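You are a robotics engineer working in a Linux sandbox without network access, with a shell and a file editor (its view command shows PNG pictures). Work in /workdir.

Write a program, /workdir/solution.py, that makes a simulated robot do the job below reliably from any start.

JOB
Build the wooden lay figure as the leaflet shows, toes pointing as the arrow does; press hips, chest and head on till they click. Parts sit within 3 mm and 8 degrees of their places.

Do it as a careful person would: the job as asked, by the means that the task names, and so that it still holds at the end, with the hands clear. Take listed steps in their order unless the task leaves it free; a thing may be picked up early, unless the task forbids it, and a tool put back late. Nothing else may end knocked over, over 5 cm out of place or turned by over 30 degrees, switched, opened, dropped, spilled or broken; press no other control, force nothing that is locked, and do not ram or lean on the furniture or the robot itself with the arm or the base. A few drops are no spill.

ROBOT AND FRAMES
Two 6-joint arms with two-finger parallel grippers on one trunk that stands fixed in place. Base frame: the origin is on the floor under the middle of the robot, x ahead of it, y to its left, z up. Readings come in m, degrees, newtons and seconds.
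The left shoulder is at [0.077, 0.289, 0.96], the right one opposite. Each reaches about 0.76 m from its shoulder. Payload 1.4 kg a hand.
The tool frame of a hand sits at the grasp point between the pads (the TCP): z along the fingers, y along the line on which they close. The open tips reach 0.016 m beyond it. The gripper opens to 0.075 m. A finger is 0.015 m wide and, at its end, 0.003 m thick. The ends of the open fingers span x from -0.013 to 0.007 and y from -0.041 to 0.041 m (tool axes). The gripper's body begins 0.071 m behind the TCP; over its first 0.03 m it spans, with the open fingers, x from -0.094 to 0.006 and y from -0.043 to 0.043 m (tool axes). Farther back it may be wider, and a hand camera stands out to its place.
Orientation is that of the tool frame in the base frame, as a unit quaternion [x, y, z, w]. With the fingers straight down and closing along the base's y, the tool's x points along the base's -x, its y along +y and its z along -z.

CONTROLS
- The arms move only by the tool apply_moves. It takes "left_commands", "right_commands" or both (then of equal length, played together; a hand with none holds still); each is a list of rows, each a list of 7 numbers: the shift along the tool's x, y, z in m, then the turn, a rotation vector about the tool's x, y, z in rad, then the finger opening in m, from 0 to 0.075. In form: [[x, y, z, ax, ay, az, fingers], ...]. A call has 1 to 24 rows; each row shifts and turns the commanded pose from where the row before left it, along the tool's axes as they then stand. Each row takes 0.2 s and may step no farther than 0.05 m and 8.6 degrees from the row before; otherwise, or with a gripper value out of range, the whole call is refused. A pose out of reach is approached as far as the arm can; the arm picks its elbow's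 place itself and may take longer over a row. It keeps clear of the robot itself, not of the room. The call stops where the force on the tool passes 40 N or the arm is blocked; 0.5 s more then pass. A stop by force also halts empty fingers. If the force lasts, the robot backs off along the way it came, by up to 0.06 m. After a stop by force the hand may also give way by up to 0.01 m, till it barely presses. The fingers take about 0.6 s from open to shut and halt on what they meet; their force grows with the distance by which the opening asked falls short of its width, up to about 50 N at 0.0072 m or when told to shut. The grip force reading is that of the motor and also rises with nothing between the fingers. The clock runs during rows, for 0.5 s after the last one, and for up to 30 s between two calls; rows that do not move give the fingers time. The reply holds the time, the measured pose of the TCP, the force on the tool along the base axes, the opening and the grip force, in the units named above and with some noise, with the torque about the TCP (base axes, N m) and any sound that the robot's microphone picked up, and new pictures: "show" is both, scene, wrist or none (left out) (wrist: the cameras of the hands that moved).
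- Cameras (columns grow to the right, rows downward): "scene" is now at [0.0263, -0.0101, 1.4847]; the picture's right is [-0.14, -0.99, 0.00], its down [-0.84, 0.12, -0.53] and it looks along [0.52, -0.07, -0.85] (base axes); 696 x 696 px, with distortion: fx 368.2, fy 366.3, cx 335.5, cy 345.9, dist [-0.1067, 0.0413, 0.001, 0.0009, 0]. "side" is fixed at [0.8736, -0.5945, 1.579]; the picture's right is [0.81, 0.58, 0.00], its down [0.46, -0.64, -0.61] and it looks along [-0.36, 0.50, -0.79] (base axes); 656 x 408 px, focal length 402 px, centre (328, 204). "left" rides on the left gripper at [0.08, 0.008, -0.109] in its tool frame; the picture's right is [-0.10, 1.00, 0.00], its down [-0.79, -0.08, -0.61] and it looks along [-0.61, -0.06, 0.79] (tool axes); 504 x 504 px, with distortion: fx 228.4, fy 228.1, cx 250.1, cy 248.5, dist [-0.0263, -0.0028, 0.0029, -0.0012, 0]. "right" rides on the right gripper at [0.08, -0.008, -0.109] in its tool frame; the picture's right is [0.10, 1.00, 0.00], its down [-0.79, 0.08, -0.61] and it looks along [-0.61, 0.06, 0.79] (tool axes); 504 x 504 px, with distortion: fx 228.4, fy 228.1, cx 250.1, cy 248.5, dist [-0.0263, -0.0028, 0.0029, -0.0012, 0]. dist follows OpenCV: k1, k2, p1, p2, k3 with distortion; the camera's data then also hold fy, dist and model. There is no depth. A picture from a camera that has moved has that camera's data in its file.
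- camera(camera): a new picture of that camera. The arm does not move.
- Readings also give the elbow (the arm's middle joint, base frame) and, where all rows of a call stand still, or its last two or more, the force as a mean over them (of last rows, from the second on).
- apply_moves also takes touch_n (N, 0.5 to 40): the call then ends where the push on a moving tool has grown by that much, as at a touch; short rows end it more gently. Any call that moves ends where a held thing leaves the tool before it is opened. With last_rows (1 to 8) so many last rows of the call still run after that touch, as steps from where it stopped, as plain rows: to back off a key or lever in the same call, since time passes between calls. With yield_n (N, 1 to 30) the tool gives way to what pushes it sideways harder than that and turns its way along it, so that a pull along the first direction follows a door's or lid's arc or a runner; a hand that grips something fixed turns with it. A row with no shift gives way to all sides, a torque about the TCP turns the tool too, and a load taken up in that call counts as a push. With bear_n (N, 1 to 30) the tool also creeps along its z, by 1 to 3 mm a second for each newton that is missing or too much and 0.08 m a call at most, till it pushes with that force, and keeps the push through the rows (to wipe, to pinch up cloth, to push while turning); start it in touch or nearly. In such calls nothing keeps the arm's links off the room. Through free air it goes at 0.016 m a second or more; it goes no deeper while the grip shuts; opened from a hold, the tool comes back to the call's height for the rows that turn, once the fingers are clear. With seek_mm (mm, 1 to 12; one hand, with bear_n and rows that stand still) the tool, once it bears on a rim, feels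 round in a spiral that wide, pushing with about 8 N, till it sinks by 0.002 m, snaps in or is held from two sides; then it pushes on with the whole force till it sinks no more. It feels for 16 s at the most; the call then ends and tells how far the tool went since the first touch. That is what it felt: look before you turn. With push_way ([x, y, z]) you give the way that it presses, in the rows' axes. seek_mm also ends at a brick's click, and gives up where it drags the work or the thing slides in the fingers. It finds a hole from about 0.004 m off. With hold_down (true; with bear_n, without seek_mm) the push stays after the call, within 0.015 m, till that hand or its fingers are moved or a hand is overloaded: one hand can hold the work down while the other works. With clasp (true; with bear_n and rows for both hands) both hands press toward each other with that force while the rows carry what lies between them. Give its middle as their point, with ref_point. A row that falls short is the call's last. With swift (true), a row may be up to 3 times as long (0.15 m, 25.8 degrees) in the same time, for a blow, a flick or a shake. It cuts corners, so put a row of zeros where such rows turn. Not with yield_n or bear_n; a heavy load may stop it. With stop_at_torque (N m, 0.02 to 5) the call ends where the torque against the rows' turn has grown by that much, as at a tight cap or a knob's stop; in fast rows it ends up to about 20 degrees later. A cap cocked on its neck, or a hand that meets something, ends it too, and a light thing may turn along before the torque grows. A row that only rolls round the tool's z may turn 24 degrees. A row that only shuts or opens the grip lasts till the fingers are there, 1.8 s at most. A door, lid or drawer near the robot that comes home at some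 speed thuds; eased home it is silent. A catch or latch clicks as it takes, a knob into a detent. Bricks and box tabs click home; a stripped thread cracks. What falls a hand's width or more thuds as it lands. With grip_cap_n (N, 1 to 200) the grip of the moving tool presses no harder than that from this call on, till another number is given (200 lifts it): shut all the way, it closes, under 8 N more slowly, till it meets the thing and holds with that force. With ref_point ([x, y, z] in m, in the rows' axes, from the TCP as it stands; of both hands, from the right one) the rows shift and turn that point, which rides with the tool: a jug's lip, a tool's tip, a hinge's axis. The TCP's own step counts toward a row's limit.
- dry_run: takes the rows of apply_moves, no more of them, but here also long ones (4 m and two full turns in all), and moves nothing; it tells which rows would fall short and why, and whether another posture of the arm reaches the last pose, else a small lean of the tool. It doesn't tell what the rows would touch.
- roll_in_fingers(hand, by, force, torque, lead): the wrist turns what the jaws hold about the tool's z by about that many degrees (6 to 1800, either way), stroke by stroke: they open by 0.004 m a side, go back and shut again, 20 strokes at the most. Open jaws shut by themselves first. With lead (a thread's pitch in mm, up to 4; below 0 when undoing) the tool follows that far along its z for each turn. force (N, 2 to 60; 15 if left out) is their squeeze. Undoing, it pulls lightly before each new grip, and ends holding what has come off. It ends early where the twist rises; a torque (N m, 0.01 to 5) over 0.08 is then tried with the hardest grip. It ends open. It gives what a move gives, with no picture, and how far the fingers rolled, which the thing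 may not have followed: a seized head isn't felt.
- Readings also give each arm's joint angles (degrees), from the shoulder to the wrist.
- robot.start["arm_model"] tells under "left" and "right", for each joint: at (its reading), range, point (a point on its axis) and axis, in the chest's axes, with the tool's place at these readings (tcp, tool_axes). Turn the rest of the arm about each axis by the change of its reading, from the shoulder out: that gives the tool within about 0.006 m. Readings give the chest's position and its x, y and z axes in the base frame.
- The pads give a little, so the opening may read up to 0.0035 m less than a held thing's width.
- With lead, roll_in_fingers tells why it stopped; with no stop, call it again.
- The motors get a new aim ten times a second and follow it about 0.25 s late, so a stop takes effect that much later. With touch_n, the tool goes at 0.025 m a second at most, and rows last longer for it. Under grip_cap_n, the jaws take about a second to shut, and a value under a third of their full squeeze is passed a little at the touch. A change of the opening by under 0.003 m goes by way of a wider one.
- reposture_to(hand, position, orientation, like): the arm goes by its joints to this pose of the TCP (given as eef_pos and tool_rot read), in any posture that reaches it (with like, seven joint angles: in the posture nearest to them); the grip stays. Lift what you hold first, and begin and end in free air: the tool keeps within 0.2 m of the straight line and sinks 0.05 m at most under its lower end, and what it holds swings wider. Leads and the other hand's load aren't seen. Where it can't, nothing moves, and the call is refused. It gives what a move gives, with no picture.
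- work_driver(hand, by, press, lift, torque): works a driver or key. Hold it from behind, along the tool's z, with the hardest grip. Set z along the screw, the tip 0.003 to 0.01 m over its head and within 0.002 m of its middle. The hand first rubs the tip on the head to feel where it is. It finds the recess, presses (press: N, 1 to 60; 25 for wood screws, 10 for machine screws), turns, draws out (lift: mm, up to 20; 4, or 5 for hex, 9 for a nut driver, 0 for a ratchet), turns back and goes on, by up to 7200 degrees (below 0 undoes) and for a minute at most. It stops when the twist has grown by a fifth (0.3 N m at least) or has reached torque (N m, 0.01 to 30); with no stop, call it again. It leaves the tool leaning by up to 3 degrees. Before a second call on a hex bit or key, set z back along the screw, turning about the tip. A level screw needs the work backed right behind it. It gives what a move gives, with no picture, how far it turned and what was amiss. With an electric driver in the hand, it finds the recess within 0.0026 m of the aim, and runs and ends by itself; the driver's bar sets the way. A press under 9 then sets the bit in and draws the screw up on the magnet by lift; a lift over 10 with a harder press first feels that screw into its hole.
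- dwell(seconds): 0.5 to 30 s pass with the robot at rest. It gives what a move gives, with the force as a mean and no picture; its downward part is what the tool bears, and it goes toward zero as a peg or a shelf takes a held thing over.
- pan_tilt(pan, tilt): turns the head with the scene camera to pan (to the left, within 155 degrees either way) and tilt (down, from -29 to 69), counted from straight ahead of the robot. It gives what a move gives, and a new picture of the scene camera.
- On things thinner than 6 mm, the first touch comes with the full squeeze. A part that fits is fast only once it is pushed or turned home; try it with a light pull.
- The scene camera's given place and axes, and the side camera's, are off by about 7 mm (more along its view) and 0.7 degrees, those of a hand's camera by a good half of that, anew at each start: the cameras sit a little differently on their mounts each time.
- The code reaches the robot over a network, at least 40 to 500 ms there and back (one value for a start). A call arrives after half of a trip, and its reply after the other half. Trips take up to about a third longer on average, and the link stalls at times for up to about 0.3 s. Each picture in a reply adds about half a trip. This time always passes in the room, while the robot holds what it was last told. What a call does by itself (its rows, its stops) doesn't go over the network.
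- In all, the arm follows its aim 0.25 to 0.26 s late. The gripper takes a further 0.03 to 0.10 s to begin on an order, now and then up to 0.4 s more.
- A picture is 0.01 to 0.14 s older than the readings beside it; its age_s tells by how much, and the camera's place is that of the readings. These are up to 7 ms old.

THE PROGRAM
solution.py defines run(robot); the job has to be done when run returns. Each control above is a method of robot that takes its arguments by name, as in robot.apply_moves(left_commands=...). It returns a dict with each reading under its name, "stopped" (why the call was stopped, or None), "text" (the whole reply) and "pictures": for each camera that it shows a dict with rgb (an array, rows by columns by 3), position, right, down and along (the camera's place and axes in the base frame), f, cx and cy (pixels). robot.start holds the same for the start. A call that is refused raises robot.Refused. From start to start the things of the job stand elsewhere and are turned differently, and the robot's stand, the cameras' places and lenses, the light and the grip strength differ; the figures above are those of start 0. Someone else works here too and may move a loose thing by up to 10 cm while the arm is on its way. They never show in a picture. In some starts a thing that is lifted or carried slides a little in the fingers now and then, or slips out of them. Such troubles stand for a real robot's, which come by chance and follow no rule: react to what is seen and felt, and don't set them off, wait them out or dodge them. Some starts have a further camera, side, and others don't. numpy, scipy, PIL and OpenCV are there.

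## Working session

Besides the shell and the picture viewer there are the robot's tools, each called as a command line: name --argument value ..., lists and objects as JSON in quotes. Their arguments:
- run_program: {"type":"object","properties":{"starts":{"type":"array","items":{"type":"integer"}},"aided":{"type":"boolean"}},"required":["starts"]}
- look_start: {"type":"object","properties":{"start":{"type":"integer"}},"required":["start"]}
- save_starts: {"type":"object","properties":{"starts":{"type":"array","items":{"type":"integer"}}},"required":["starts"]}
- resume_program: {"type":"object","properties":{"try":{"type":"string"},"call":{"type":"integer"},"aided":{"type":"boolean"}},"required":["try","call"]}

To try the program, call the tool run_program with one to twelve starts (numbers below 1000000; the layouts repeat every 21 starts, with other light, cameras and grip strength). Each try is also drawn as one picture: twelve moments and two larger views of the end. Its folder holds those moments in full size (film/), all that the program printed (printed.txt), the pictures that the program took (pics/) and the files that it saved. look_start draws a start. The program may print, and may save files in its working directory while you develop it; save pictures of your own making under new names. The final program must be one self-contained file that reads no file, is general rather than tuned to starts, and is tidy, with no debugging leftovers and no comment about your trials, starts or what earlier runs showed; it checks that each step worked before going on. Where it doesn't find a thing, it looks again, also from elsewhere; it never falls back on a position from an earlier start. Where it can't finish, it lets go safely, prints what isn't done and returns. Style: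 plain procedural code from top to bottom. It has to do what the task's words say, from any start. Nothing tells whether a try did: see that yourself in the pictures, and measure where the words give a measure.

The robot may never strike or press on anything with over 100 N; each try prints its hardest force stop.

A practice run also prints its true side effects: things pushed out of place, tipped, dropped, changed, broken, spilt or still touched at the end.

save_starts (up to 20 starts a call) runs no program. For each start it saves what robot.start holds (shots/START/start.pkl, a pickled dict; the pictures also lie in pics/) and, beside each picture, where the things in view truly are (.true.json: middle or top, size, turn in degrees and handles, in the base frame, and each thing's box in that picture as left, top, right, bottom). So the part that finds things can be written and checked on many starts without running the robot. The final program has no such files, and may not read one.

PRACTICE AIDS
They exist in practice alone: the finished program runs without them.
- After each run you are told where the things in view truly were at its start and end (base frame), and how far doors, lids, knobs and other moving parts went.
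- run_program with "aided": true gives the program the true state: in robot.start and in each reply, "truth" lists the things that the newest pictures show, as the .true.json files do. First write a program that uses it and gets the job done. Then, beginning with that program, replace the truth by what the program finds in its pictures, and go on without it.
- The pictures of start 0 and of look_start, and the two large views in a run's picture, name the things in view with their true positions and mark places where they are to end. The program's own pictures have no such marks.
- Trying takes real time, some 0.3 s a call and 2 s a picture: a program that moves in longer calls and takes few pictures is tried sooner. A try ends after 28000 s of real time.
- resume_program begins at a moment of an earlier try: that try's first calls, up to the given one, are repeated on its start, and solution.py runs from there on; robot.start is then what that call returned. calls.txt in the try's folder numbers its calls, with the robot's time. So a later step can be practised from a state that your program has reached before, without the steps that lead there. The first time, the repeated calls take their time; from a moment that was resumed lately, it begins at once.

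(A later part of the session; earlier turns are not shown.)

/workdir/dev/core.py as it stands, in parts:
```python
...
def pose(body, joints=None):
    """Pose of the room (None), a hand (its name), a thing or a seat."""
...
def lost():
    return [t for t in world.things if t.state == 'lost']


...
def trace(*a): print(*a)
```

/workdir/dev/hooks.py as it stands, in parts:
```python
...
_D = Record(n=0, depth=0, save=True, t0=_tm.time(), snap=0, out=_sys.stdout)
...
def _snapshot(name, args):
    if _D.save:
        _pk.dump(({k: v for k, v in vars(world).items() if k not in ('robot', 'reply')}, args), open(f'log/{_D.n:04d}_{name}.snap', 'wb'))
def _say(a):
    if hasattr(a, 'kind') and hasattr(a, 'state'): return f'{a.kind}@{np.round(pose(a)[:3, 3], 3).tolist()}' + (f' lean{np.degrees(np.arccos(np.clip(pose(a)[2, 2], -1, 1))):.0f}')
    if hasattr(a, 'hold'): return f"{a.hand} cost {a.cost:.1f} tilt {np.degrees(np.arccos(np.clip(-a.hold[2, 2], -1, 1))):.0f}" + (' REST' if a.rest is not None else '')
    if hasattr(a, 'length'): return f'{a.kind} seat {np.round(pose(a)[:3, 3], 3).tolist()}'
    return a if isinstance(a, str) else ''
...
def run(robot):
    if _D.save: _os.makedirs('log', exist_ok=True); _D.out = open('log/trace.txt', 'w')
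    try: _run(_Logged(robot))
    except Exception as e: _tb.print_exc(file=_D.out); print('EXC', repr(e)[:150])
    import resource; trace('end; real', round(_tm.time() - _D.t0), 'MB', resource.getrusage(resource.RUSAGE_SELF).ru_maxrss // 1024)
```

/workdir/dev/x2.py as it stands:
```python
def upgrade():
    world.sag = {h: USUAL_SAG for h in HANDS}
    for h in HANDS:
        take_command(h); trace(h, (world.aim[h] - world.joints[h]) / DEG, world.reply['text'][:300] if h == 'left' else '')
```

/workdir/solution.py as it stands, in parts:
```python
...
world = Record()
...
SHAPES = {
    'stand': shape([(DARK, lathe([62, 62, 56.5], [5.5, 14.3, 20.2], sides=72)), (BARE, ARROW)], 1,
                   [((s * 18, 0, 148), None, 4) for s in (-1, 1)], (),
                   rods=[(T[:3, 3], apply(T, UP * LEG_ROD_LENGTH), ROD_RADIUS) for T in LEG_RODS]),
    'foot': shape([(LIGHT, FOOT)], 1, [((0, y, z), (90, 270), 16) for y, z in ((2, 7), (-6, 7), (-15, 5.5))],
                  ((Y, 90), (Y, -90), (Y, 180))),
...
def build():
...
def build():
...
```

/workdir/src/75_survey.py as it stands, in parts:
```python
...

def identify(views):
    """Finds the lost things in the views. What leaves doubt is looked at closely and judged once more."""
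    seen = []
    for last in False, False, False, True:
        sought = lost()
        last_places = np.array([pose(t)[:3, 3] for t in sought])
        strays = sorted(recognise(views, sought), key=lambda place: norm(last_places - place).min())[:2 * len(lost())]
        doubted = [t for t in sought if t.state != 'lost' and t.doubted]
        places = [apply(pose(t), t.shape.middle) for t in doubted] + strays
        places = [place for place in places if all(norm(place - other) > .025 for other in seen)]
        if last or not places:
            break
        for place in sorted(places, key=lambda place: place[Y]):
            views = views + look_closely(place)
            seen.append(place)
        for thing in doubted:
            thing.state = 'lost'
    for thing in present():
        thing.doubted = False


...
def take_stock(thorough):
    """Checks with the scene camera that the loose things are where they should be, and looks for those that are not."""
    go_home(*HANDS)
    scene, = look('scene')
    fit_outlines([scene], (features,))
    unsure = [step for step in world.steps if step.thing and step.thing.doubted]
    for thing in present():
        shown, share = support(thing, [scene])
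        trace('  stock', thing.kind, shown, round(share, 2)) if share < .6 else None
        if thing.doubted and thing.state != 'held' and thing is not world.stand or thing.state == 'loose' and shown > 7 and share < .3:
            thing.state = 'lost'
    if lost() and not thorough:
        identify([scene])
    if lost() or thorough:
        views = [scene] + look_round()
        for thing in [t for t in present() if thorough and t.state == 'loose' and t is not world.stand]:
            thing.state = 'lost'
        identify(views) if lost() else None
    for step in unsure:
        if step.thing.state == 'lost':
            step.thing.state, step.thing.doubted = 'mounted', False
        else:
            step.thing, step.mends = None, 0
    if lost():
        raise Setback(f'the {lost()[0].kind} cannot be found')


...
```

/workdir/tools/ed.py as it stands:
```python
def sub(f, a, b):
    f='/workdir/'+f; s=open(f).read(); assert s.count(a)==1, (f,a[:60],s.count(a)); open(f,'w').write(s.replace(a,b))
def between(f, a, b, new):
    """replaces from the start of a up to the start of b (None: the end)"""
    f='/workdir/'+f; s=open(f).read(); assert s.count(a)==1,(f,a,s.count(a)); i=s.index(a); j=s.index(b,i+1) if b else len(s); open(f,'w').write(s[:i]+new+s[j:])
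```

```bash
cd /workdir; cat dev/hooks.py; cat tools/resume.py; cat tools/tr.sh; cat tools/show.py; cat src/55_mat.py src/57_recognise.py
```

```text
# ==== development hooks (not part of the final program) ====
import pickle as _pk, time as _tm, os as _os, sys as _sys, traceback as _tb
cv2.setNumThreads(1)
np.set_printoptions(precision=2, suppress=True, linewidth=220, legacy='1.25')
_D = Record(n=0, depth=0, save=True, t0=_tm.time(), snap=0, out=_sys.stdout)
def trace(*a):
    print(f"[{_D.n:4d} {getattr(world, 'reply', {}).get('time', 0):6.0f}s cpu{_tm.process_time():4.0f}]" + '  ' * _D.depth, *a, flush=True, file=_D.out)
class _Logged:
    def __init__(s, robot):
        s.robot, s.start, s.Refused = robot, robot.start, robot.Refused; _os.makedirs('log', exist_ok=True); s.keep('start', {}, robot.start)
    def keep(s, name, kw, r):
        if not _D.save: return
        e = {k: v for k, v in r.items() if k != 'pictures'}
        e['pictures'] = {c: dict(p, rgb=cv2.imencode('.png', np.ascontiguousarray(p['rgb'], np.uint8))[1]) for c, p in (r.get('pictures') or {}).items() if c != 'side'}
        _pk.dump((name, kw, e), open(f'log/{_D.n:04d}.pkl', 'wb'))
    def __getattr__(s, name):
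        def call(**kw):
            r = getattr(s.robot, name)(**kw); _D.n += 1; s.keep(name, kw, r)
            snd = [l for l in r.get('text', '').split('\n') if 'sound' in l or 'heard' in l]
            if snd or r.get('stopped'): trace('   ', snd, r.get('stopped'))
            return r
        return call
def _snapshot(name, args):
    if _D.save:
        _pk.dump(({k: v for k, v in vars(world).items() if k not in ('robot', 'reply')}, args), open(f'log/{_D.n:04d}_{name}.snap', 'wb'))
def _say(a):
    if hasattr(a, 'kind') and hasattr(a, 'state'): return f'{a.kind}@{np.round(pose(a)[:3, 3], 3).tolist()}' + (f' lean{np.degrees(np.arccos(np.clip(pose(a)[2, 2], -1, 1))):.0f}')
    if hasattr(a, 'hold'): return f"{a.hand} cost {a.cost:.1f} tilt {np.degrees(np.arccos(np.clip(-a.hold[2, 2], -1, 1))):.0f}" + (' REST' if a.rest is not None else '')
    if hasattr(a, 'length'): return f'{a.kind} seat {np.round(pose(a)[:3, 3], 3).tolist()}'
    return a if isinstance(a, str) else ''
def _wrap(name):
    f = globals()[name]
    def g(*a, **k):
        trace(name, *[_say(x) for x in a]); _snapshot(name, a); _D.depth += 1
        try: return f(*a, **k)
        except Setback as e: trace('SETBACK', e); raise
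        finally: _D.depth -= 1
    globals()[name] = g
for _n in ('survey', 'place_stand', 'pick', 'put_down', 'thread', 'recover', 'search', 'mend', 'inspect', 'seat', 'press'):
    if _n in globals(): _wrap(_n)
def _draw(v, k=1.5):
    im = cv2.resize((255 * (v.rgb[..., ::-1] / 255.) ** .7).astype(np.uint8), None, fx=k, fy=k, interpolation=cv2.INTER_CUBIC)
    for f in features(v) + fingertips(v):
        for p in np.round(((f.pixels + .5) * k - .5) * 16).astype(np.int32): cv2.circle(im, (int(p[0]), int(p[1])), 9, (0, 255, 0) if f.material is not None else (255, 0, 255), -1, cv2.LINE_AA, 4)
    return im[::-1, ::-1] if v.camera != 'scene' else im
_refit = refit
def refit(views, *doubts, **k):
    try: return _refit(views, *doubts, **k)
    finally:
        trace('  fit', '+'.join(v.camera[0] for v in views), *[f'{t.kind} {support(t, views)[0]:.0f}/{support(t, views)[1]:.2f}' for t, _ in doubts], *[f'open {world.opening[h] * 1e3:.1f}' for h in HANDS if held(h)])
        for v in views:
            place_camera(v); cv2.imwrite(f'log/{_D.n:04d}_{v.camera}.jpg', _draw(v))
_survey = survey
def survey():
    _survey(); trace(*[_say(t) if t.state != 'lost' else t.kind + ' LOST' for t in world.things])
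    for h in HANDS: trace(h, world.x[six(OFFSETS[h])] / DEG, world.x[six(TOOLS[h])][:3] * 1e3)
_run = run
def run(robot):
    if _D.save: _os.makedirs('log', exist_ok=True); _D.out = open('log/trace.txt', 'w')
    try: _run(_Logged(robot))
    except Exception as e: _tb.print_exc(file=_D.out); print('EXC', repr(e)[:150])
    import resource; trace('end; real', round(_tm.time() - _D.t0), 'MB', resource.getrusage(resource.RUSAGE_SELF).ru_maxrss // 1024)
# python tools/resume.py RUN SNAP [extra.py]: builds a dev solution.py that goes on from a snapshot
import sys,glob,base64,zlib,subprocess,os
f=sorted(glob.glob(f'/workdir/runs/{sys.argv[1]}/log/{sys.argv[2]}*.snap'))[0]; n=int(os.path.basename(f)[:4]); name=os.path.basename(f)[5:-5]
open('/tmp/resume_extra.py','w').write(f'''
import base64 as _b64, zlib as _zl
def _run(robot):
    w, args = _pk.loads(_zl.decompress(_b64.b64decode({base64.b64encode(zlib.compress(open(f,'rb').read()))!r})))
    vars(world).update(w); world.robot = robot; world.reply = robot.start; _D.n = {n}
    for t in world.things: t.shape = SHAPES[t.kind]
    if 'upgrade' in globals(): upgrade()
    _resume({name!r}, args)
def _resume(name, args):
    if name not in ('pick', 'search'):
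        try: globals()[name](*args)
        except Setback as e:
            if 'recover' not in globals(): raise
            recover()
    build()
''')
subprocess.run(['python','/workdir/tools/build.py','dev']+sys.argv[3:]+['/tmp/resume_extra.py']); print('call',n,name)
#!/bin/bash
# tools/tr.sh RUN [grep -v pattern] : compact trace
for d in /workdir/runs/$1*; do echo "== $(basename $d)"; grep -Ev "${2:- fit | settle | lower |mouth }" $d/log/trace.txt | sed -E 's/ cpu *[0-9]+//; s/ +/ /g' | cut -c1-${W:-150} | tail -${N:-200}; done
# python tools/show.py COLS SCALE crop(x0,y0,x1,y1|-) run:call[,call..] ...
import sys,glob,cv2; sys.path.insert(0,'/workdir/tools'); from mont import mont
cols,scale,box=int(sys.argv[1]),float(sys.argv[2]),sys.argv[3]; ims=[]
for a in sys.argv[4:]:
    run,calls=a.split(':')
    for c in calls.split(','):
        lo,hi=(map(int,c.split('-')) if '-' in c else (int(c),int(c)))
        for n in range(lo,hi+1):
            for f in sorted(glob.glob((f'/workdir/runs/{run}' if run!='rp' else '/tmp/rp')+f'/log/{n:04d}_*.jpg')):
                im=cv2.imread(f)
                if box!='-': x0,y0,x1,y1=map(int,box.split(',')); im=im[y0:y1,x0:x1].copy()
                cv2.putText(im,run[-7:]+' '+f.split('/')[-1][:-4],(3,14),0,.45,(0,255,255),1); ims.append(im)
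mont(ims,cols,'/workdir/view/a.png',scale)

# ---------------------------------------------------------------------------------------------------- the mat

def top_view(views, images, frame, xs, ys):
    """The mean of the images, laid out on a level grid; NaN where no view shows it."""
    points = apply(frame, grid(xs, ys, [0]))
    total, count = np.zeros((2, len(points)))
    for view, image in zip(views, images):
        shown = visible(view, points, .006)
        total += shown * sample(image, project(view, points)[0])
        count += shown
    return (total / np.where(count, count, np.nan)).reshape(len(xs), len(ys))


def find_mat(views, guess, yaws, span, cell):
    """Finds the grey mat by its edges against the greener table. Returns its pose and how plain the edges were."""
    greens = [np.subtract(*cv2.split(tones(v))[1::-1]) for v in views]
    (a, b), n, best = np.round(MAT_SIZE / 2 / cell).astype(int), int(span / cell), (-np.inf, guess)
    xs, ys = np.arange(-a - n - 2, a + n + 3) * cell, np.arange(-b - n - 2, b + n + 3) * cell
    for yaw in yaws:
        frame = guess @ turn(Z, yaw)
        green = top_view(views, greens, frame, xs, ys)
        along_x, along_y = (np.nan_to_num(np.clip(np.roll(green, -1, k) + np.roll(green, -2, k) - np.roll(green, 1, k)
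                                                  - np.roll(green, 2, k), -.25, .25)) for k in (X, Y))
        ends, sides = cv2.blur(along_x, (2 * b + 1, 1)), cv2.blur(along_y, (1, 2 * a + 1))
        score = np.roll(sides, -b, Y) - np.roll(sides, b, Y) + np.roll(ends, -a, X)
        score = score[a + 2:-a - 2, b + 2:-b - 2]
        i, j = np.unravel_index(score.argmax(), score.shape)
        best = max(best, (score.max(), frame @ shift((i - n) * cell, (j - n) * cell, 0)), key=lambda b: b[0])
    return best[::-1]


def on_mat(points, margin=0.):
    return (abs(apply(inverse(pose(world.mat)), points)[..., :2]) < MAT_SIZE / 2 + margin).all(-1)


def level(points):
    return np.where(on_mat(points), MAT_TOP, TABLE_TOP)


# ---------------------------------------------------------------------------------------------------- finding parts

SCAN_LINES, AROUND = (np.arange(10) + .5) / 10, turn(Z, (np.arange(20) + .5) * np.pi / 10)[:, :2, X]
NEARBY = grid(np.arange(-4, 5), np.arange(-4, 5), [0]) * 3 * MM
CROSS = cv2.getStructuringElement(cv2.MORPH_CROSS, (3, 3))
WORST_MISFIT = .7
SIGNS = {LIGHT: np.array([1, 0]), DARK: np.array([0, 1]), BARE: np.array([0, -1])}


def upright(T):
    return T[Z, Z] > .99


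def sharpness(view, place):
    """Pixels per metre."""
    return view.focal[0] / project(view, place[None])[1][0]


def turned_alike(shape, A, B):
    """Whether two poses of a shape differ by less than 40 degrees, its symmetries aside."""
    return np.einsum('ij,nij->n', A[:3, :3], (B @ alike(shape))[:, :3, :3]).max() > 1 + 2 * np.cos(40 * DEG)


def laid_down(shape, T):
    """These orientations, with the shape resting on z = 0 and its middle over the origin."""
    offset = -apply(T, shape.middle)
    offset[..., Z] = -apply(T, shape.points)[..., Z].min(-1, initial=0)
    return shift(offset) @ T


def resting_poses(shape, count):
    """The ways in which a shape can rest: upright in steps of 15 or 30 degrees, and lying in so many directions if count > 1."""
    standing = turn(Z, np.arange(0, 360 // shape.ways, 15 if count > 12 else 30) * DEG if shape.ways else np.zeros(1))
    yaws = turn(Z, np.arange(count) * 2 * np.pi / count)
    return laid_down(shape, np.concatenate([standing] + [yaws @ turn(axis, angle * DEG) for axis, angle in shape.leans if count > 1]))


def evidence(view):
    """For each pixel, from -1 to 1, how much it speaks for light and for dark wood that no known thing explains."""
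    signs = cv2.dilate(np.dstack(view.material[:2]), CROSS) / np.float32(127.5) - 1
    size = int(view.focal[0] * .06 / max(view.T[Z, 3] - MAT_TOP, .15))
    floor = cv2.morphologyEx(np.uint8((view.material[BARE] < 150) | (view.material[BLACK] > 200)),
                             cv2.MORPH_OPEN, np.ones((size, size)))
    floor = cv2.dilate(floor, np.ones((7, 7)))
    rows, columns = np.nonzero(floor)
    if len(rows):
        floor[rows, columns] = ~on_mat(to_level(view, np.c_[columns, rows], MAT_TOP), .003)
    for thing in present():
        for _, points in thing.shape.pieces:
            piece = outline(view, apply(pose(thing, view.joints), points))
            if piece:
                hull = np.int32(np.round(piece.hull))
                cv2.polylines(cv2.fillConvexPoly(floor, hull, 1), [hull], True, 1, 3)
    signs[floor > 0] = np.minimum(signs[floor > 0], 0)
    return signs


def carve(views, signs):
    """Places on the table where all views that can tell show wood."""
    xs, ys = np.arange(-.3, .33, .002), np.arange(-.49, .55, .002)
    points = apply(pose(world.mat), grid(xs, ys, [.003]))
    wood, bare = np.zeros((2, len(points)), np.float32)
    for view, sign in zip(views, signs):
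        value = sample(cv2.GaussianBlur(sign.max(2), (0, 0), 1), project(view, points)[0])
        shown = cv2.resize(np.uint8(visible(view, points.reshape(len(xs), len(ys), 3)[::4, ::4].reshape(-1, 3), .006))
                           .reshape(-(-len(xs) // 4), -1), (len(ys), len(xs)), interpolation=cv2.INTER_NEAREST).ravel()
        wood += shown * (value > .15)
        bare += shown * (value < -.4)
    solid = (wood >= min(2, len(views))) & (wood > 3 * bare)
    _, _, stats, centres = cv2.connectedComponentsWithStats(np.uint8(solid).reshape(len(xs), len(ys)))
    places = [apply(pose(world.mat), np.array([xs[0] + i * .002, ys[0] + j * .002, 0]))
              for (j, i), area in zip(centres[1:], stats[1:, cv2.CC_STAT_AREA]) if area >= 6]
    return [np.r_[place[:2], level(place)] for place in places]


def cover(view, sums, shape, poses, offsets):
    """The evidence inside the shape's outline for each pose and offset, in square metres."""
    centre = poses[:, :3, 3].mean(0)
    pixels, depth = project(view, centre + np.r_[np.zeros((1, 3)), offsets])
    main, total = SIGNS[shape.pieces[0][0]], 0
    for points, sign in [(shape.points, main)] + [(p, .7 * (SIGNS[m] - main)) for m, p in shape.pieces[1:]]:
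        flat = project(view, apply(poses, points[::2 * (len(points) // 200) + 1]).reshape(-1, 3))[0].reshape(len(poses), -1, 2)
        height = np.ptp(flat[..., 1], axis=1)[:, None]
        rows = flat[..., 1].min(1)[:, None] + height * SCAN_LINES
        limits = ((flat @ AROUND.T).max(1)[:, None] - rows[..., None] * AROUND[:, 1]) / AROUND[:, 0]
        left, right = limits[..., AROUND[:, 0] < 0].max(2), limits[..., AROUND[:, 0] > 0].min(2)
        before, through = (sample(sums, np.float32(np.stack([x - .5, rows], -1))[:, None] + np.float32(pixels[1:] - pixels[0])[:, None])
                           for x in (left, right))
        total = total + (through - before).mean(2) @ sign * height
    return total * (depth[0] / view.focal[0]) ** 2


def guesses(sights, place, kinds):
    """The kinds and resting poses near a place that explain most wood; no two of them are alike."""
    options, chosen = [], []
    for kind in kinds:
        poses = shift(place) @ resting_poses(SHAPES[kind], 24)
        scores = np.mean([cover(*sight, SHAPES[kind], poses, NEARBY) for sight in sights[:3]], axis=0)
        options += [(score.max() * (1 + .3 * upright(T)), kind, shift(NEARBY[score.argmax()]) @ T) for T, score in zip(poses, scores)]
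    for score, kind, T in sorted(options, key=lambda option: -option[0]):
        if score > 0 and len(chosen) < 12 and not any(k == kind and turned_alike(SHAPES[k], T, S) for k, S in chosen):
            chosen.append((kind, T))
    return chosen


def sights_of(place, views, sums):
    """The sharpest views that show a place, each with its sums of evidence along the rows."""
    probes = place + grid([-.008, .008], [-.008, .008], [.005, .035])
    sights = [(v, s) for v, s in zip(views, sums) if visible(v, probes).all()]
    sights.sort(key=lambda sight: -sharpness(sight[0], place))
    return [sight for sight in sights[:4] if sharpness(sight[0], place) > .5 * sharpness(sights[0][0], place)]


def rest_doubt(shape, T, mm, degrees):
    lying = not upright(T)
    return spread([mm, mm, .3 + lying], [.2 + 6 * lying, .2 + 6 * lying, degrees * (lying or shape.ways > 0)])


def set_loose(thing, T, mm, degrees):
    """Anchors a thing as resting on the table, its place known to so many millimetres and degrees."""
    anchor(thing, 'loose', None, T, rest_doubt(thing.shape, T, mm, degrees), apply(T, thing.shape.middle))


def surface_misfit(view, shape, T, slip):
    """How badly the shades of wood, and the dark mouth of a bore, agree with a shape at this pose."""
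    centres = project(view, apply(T, np.array([points.mean(0) for _, points in shape.pieces])))[0] + slip
    light, dark = (sample(view.material[m], centres[:, None] + AROUND).mean(1) + 1 for m in (LIGHT, DARK))
    wrong = np.mean([np.clip((light[i] / dark[i]) ** (1 if m == DARK else -1) - 1, 0, 1) for i, (m, _) in enumerate(shape.pieces)
                     if m != BARE])
    facing = unit(view.T[:3, 3] - T[:3, 3]) @ T[:3, Z]
    if not shape.bored or abs(facing) < .35:
        return .15 * wrong + .05
    spots = [np.c_[AROUND * radius, np.full(len(AROUND), shape.height * (facing > 0))] for radius in (MM, 4 * MM)]
    hole, rim = (np.log(sample(view.rgb, project(view, apply(T, s))[0] + slip)[:, 0] + 3) for s in spots)
    return .15 * wrong + .15 * np.clip(1 - (np.median(rim) - hole.min()) / .4, 0, 1)


def polish(views, shape, T):
    """Fits a resting shape to views that may each be a little off. Returns how badly it fits, and its pose."""
    middle = apply(T, shape.middle)
    scales = np.array([sharpness(view, middle) for view in views])
    sigma = np.r_[rest_doubt(shape, T, 5, 15), np.repeat(1.2 + scales * MM, 2)] + 1e-6
    x, start = np.zeros(len(sigma)), shift(middle)
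    for reach in np.array([5, 3.5, 2.5, 2]) * MM:
        now, rows = nudged(start, x[:6]) @ inverse(start) @ T, []
        for i, view in enumerate(views):
            pieces = [(m, outline(view, apply(now, points))) for m, points in shape.pieces]
            for material, piece in [(m, piece) for m, piece in pieces if piece]:
                keep = in_picture(view, piece.pixels)
                for other in [p for m, p in pieces if p and p is not piece and BARE not in (m, material)]:
                    keep &= beyond(other, piece.pixels) > 1
                normals, A = piece.normals[keep], np.zeros((keep.sum(), len(x)))
                offsets, plain = find_edges(view, piece.pixels[keep] + x[6 + 2 * i:8 + 2 * i], normals, max(2, reach * scales[i]), material)
                A[:, :6], A[:, 6 + 2 * i:8 + 2 * i] = pixel_rates(view, piece.points[keep], normals), normals
                A[:, 3:6] -= np.cross(middle, A[:, :3])
                rows.append(np.c_[A, offsets, plain, np.full(len(A), max(2, reach * scales[i]))])
        A, (offsets, plain, reaches) = np.vstack(rows)[:, :-3], np.vstack(rows)[:, -3:].T
        weighted = A.T * plain / (1 + (3 * offsets / reaches) ** 2) / (.4 * reaches) ** 2
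        step = np.linalg.solve(weighted @ A + np.diag(sigma ** -2), weighted @ offsets - x / sigma ** 2)
        x += step
    T = nudged(start, x[:6]) @ inverse(start) @ T
    edges = np.where(plain, np.minimum(np.square((offsets - A @ step) / 1.5), 1), 1).mean()
    surface = np.mean([surface_misfit(view, shape, T, slip) for view, slip in zip(views, x[6:].reshape(-1, 2))])
    return edges + surface + .02 * np.square(x / sigma)[2:].mean() + .05 * (not upright(T)), T


def recognise(views, things):
    """Finds lost things in the views, the best fitting first, and marks those that leave doubt.
    Returns the places with wood that nothing explains."""
    signs = [evidence(v) for v in views]
    sums = [np.cumsum(s, axis=1) for s in signs]
    options, places = [], carve(views, signs)
    for place in places:
        sights = sights_of(place, views, sums)
        for kind, T in guesses(sights, place, sorted({t.kind for t in things})) if sights else ():
            misfit, T = polish([view for view, _ in sights], SHAPES[kind], T)
            options.append(Record(misfit=misfit, T=T, kind=kind, place=place, well_seen=sharpness(sights[0][0], place) > 600))
    options.sort(key=lambda option: option.misfit)
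    for option in options:
        thing = next((t for t in things if t.kind == option.kind and t.state == 'lost'), None)
        if thing and option.misfit < WORST_MISFIT and any(place is option.place for place in places) \
                and sphere_gap(moved(option.T, thing.shape.spheres), present_spheres()) > -.005:
            rival = min([1] + [o.misfit for o in options if o.place is option.place
                               and not (o.kind == option.kind and turned_alike(thing.shape, option.T, o.T))])
            if thing is world.stand and any(t.state == 'mounted' for t in world.things):
                option.T[:3, :3] = pose(thing)[:3, :3]
            set_loose(thing, option.T, 2.5, 7)
            thing.doubted = not (option.well_seen and upright(option.T) and option.misfit + .08 < rival
                                 and option.misfit < .25 + .2 * (thing is world.stand) and thing.kind != 'hand')
            trace('  found', thing.kind, option.T[:3, 3] * 100, np.array([option.T[Z, Z], option.misfit, rival]), thing.doubted)
            places = [place for place in places if place is not option.place]
    return [place for place in places if sphere_gap(np.r_[place, 0][None], present_spheres()) > .012]
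```

```bash
cd /workdir; grep -h "end; real" runs/*/log/trace.txt | tail -30; df -h /workdir | tail -1; du -sh runs; free -m
python - <<'E'
import sys; sys.path.insert(0,'tools')
from ed import sub
sub('src/75_survey.py',"""        trace('  stock', thing.kind, shown, round(share, 2)) if share < .6 else None
""","""        trace_low(thing, shown, share)
""")
sub('src/75_survey.py',"""        identify(views) if lost() else None
""","""        identify(views)
""")
sub('src/75_survey.py',"""        sought = lost()
        last_places = np.array([pose(t)[:3, 3] for t in sought])
""","""        sought = lost()
        last_places = np.array([pose(t)[:3, 3] for t in sought])
""")
E
sed -i "s/re.sub(r'(?m)^ \*trace\\\\(.\*\\\\)\\\\n'/re.sub(r'(?m)^ *trace\\\\w*\\\\(.*\\\\)\\\\n'/" tools/build.py; cat tools/build.py
```

```text
[ 350    735s cpu  69] end; real 1106 MB 210
[ 336    738s cpu  60] end; real 1092 MB 210
[  86    180s cpu  26] end; real 253 MB 209
[  37     91s cpu  19] end; real 140 MB 209
[ 440    938s cpu  18] end; real 954 MB 142
[ 484    965s cpu   9] end; real 360 MB 141
[ 391    845s cpu   4] end; real 106 MB 141
[ 399    857s cpu   6] end; real 151 MB 141
[ 452    954s cpu  11] end; real 338 MB 141
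[ 430    895s cpu   6] end; real 195 MB 141
[ 427    883s cpu   9] end; real 134 MB 141
[ 609   1171s cpu  16] end; real 581 MB 141
[  97    202s cpu   2] end; real 123 MB 141
[  97    198s cpu   2] end; real 116 MB 141
[ 598   1259s cpu  25] end; real 407 MB 141
[ 702   1498s cpu  19] end; real 605 MB 141
/dev/vda        252G  3.9G   78G   5% /
1.6G	runs
               total        used        free      shared  buff/cache   available
Mem:            3984         366        3245          13         605        3617
Swap:              0           0           0
import glob,sys,re
src=''.join(open(f).read() for f in sorted(glob.glob('/workdir/src/*.py'))).rstrip()+'\n'
open('/workdir/dev/core.py','w').write(src+'\n\ndef trace(*a): print(*a)\n')
open('/workdir/dev/full.py','w').write(src+open('/workdir/dev/hooks.py').read())
if 'dev' in sys.argv: open('/workdir/solution.py','w').write(src+open('/workdir/dev/hooks.py').read()+''.join(open(f).read() for f in sys.argv[2:]))
if 'final' in sys.argv: open('/workdir/solution.py','w').write(re.sub(r'(?m)^ *trace\w*\(.*\)\n','',src))
```

```bash
cd /workdir; python - <<'E'
import sys; sys.path.insert(0,'tools')
from ed import sub
sub('src/75_survey.py',"""        sought = lost()
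        last_places""","""        sought = lost()
        if not sought:
            break
        last_places""")
sub('tools/build.py',"def trace(*a): print(*a)\\n","def trace(*a): print(*a)\\ndef trace_low(*a): pass\\n")
sub('dev/hooks.py',"class _Logged:","""def trace_low(thing, shown, share):
    if share < .6: trace('  stock', thing.kind, shown, round(share, 2))
class _Timeout(BaseException): pass
class _Logged:""")
sub('dev/hooks.py',"            r = getattr(s.robot, name)(**kw); _D.n += 1","            if _tm.time() - _D.t0 > 4500: raise _Timeout()\n            r = getattr(s.robot, name)(**kw); _D.n += 1")
sub('dev/hooks.py',"    except Exception as e: _tb.print_exc","    except (Exception, _Timeout) as e: _tb.print_exc")
sub('dev/hooks.py',"        except Setback as e: trace('SETBACK', e); raise\n","        except Setback as e: trace('SETBACK', e); raise\n        except ValueError: _tb.print_exc(file=_D.out); raise\n")
sub('dev/hooks.py',"('survey', 'place_stand', 'pick', 'put_down', 'thread', 'recover', 'search', 'mend', 'inspect', 'seat', 'press')","('survey', 'place_stand', 'add_part', 'pick', 'put_down', 'thread', 'recover', 'take_stock', 'set_aside', 'mend', 'inspect', 'seat', 'press')")
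sub('dev/hooks.py',"        trace(name, *[_say(x) for x in a]); _snapshot(name, a); _D.depth += 1","        trace(name, *[_say(x) for x in a]) if name != 'add_part' else None; _snapshot(name, a); _D.depth += 1")
E
cat > tools/resume.py <<'E'
# python tools/resume.py RUN SNAP [extra.py]: builds a dev solution.py that goes on from a snapshot
import sys,glob,base64,zlib,subprocess,os
f=sorted(glob.glob(f'/workdir/runs/{sys.argv[1]}/log/{sys.argv[2]}*.snap'))[0]; n=int(os.path.basename(f)[:4]); name=os.path.basename(f)[5:-5]
open('/tmp/resume_extra.py','w').write(f'''
import base64 as _b64, zlib as _zl
def set_up(robot):
    w, args = _pk.loads(_zl.decompress(_b64.b64decode({base64.b64encode(zlib.compress(open(f,'rb').read()))!r})))
    vars(world).update(w); world.robot = robot; world.reply = robot.start; _D.n = {n}
    for t in world.things: t.shape = SHAPES[t.kind]
    if 'upgrade' in globals(): upgrade()
    _D.first = ({name!r}, args)
_recover = recover
def recover(thorough):
    first, _D.first = _D.first, None
    if not first or first[0] in ('recover', 'take_stock', 'survey'): return _recover(thorough)
    if first[0] not in ('pick', 'add_part', 'place_stand', 'inspect', 'press'): globals()[first[0]](*first[1])
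''')
subprocess.run(['python','/workdir/tools/build.py','dev']+sys.argv[3:]+['/tmp/resume_extra.py']); print('call',n,name)
E
python tools/build.py dev; python -c "import solution"; cat dev/ks.py
```

```text
# kinematic dry run of the whole job on surveyed layouts
import sys,time; sys.path.insert(0,'/workdir/dev')
from r2 import *
F=full; F._D.save=False; S=Record(width=0,t=0,log=[],on=None)
def send(rows,**o):
    S.t+=.8+.2*len(next(iter(rows.values())))
    for h in rows:
        q=joints_for(h,world.sent[h]); assert np.isfinite(q).all(); world.joints[h]=q+USUAL_SAG; world.opening[h]=world.grip[h] or S.width
    return world.reply
def look(*c): S.t+=1.2; return []
F.send=send; F.look=look; F.refit=lambda *a:[]; F.support=lambda *a:(99,1); F.take_command=lambda h:None; F.take_stock=lambda t:F.go_home(*HANDS)
_c=F.command; F.command=lambda h,q,push=None:_c(h,q,np.zeros(3))
_g=F.glide
def glide(h,t,learn=0.,push=None,pace=1.):
    if push is not None and norm(push)>5 and open_joints()>0: world.sounds.append('snap')
    return _g(h,t,learn,push,pace)
F.glide=glide
_gr=F.grip
def grip(t,m,*d): S.width=m.width; return _gr(t,m,*d)
F.grip=grip
def trace(*a):
    if a[0]=='pick': x=a[2].split(); S.log.append(f"{a[1].split('@')[0][:4]}:{x[0][0]}{float(x[2]):.0f}"+'R'*('REST' in a[2]))
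    elif a[0]=='press with': S.log.append(f'P{a[1][0]}{a[2][2]:.0f}')
    elif a[0]=='stand to': S.log.append(str(a[1][:2]))
    elif a[0]=='CAUGHT':
        S.log.append(f'!!{a[1]}')
        if len([x for x in S.log if x[:2]=='!!'])>=int(os.environ.get('E',2)): raise SystemExit
    elif a[0]=='SETBACK' and 'v' in sys.argv: S.log.append(f'!{a[1]}')
    if 'v' in sys.argv: print(*a)
F.trace=trace; F.print=lambda *a:None
def start(run):
    load(run); world.stand=world.things[0]; world.steps=leaflet_steps(); world.sounds=[]; world.surveyed=True; world.reviewed=False
    for t in world.things: t.step=None; t.doubted=False; t.failures=[]; t.removals=0
    world.robot=Fake; world.reply={'left_contact_force':0,'right_contact_force':0}; world.grip={h:WIDEST for h in HANDS}; world.push={h:np.zeros(3) for h in HANDS}
    world.joints={h:HOME[h].copy() for h in HANDS}; world.aim=dict(world.joints); world.sent={h:frames(h,HOME[h])[-1] for h in HANDS}; world.opening=dict(world.grip); S.log=[]; S.t=0
if __name__=='__main__':
    for s in [a for a in sys.argv[1:] if a!='v']:
        run=[r for r in RUNS if r.endswith('start'+s)][0]; start(run); t0=time.time()
        try: F.work()
        except SystemExit: pickle.dump({k:v for k,v in vars(world).items() if k not in('robot','reply')},open(f'/tmp/ks_{s}.pkl','wb'))
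        print(s,f'cpu {time.time()-t0:.0f} sim {S.t:.0f}',sum(st.thing is not None for st in world.steps),' '.join(S.log),flush=True)
```

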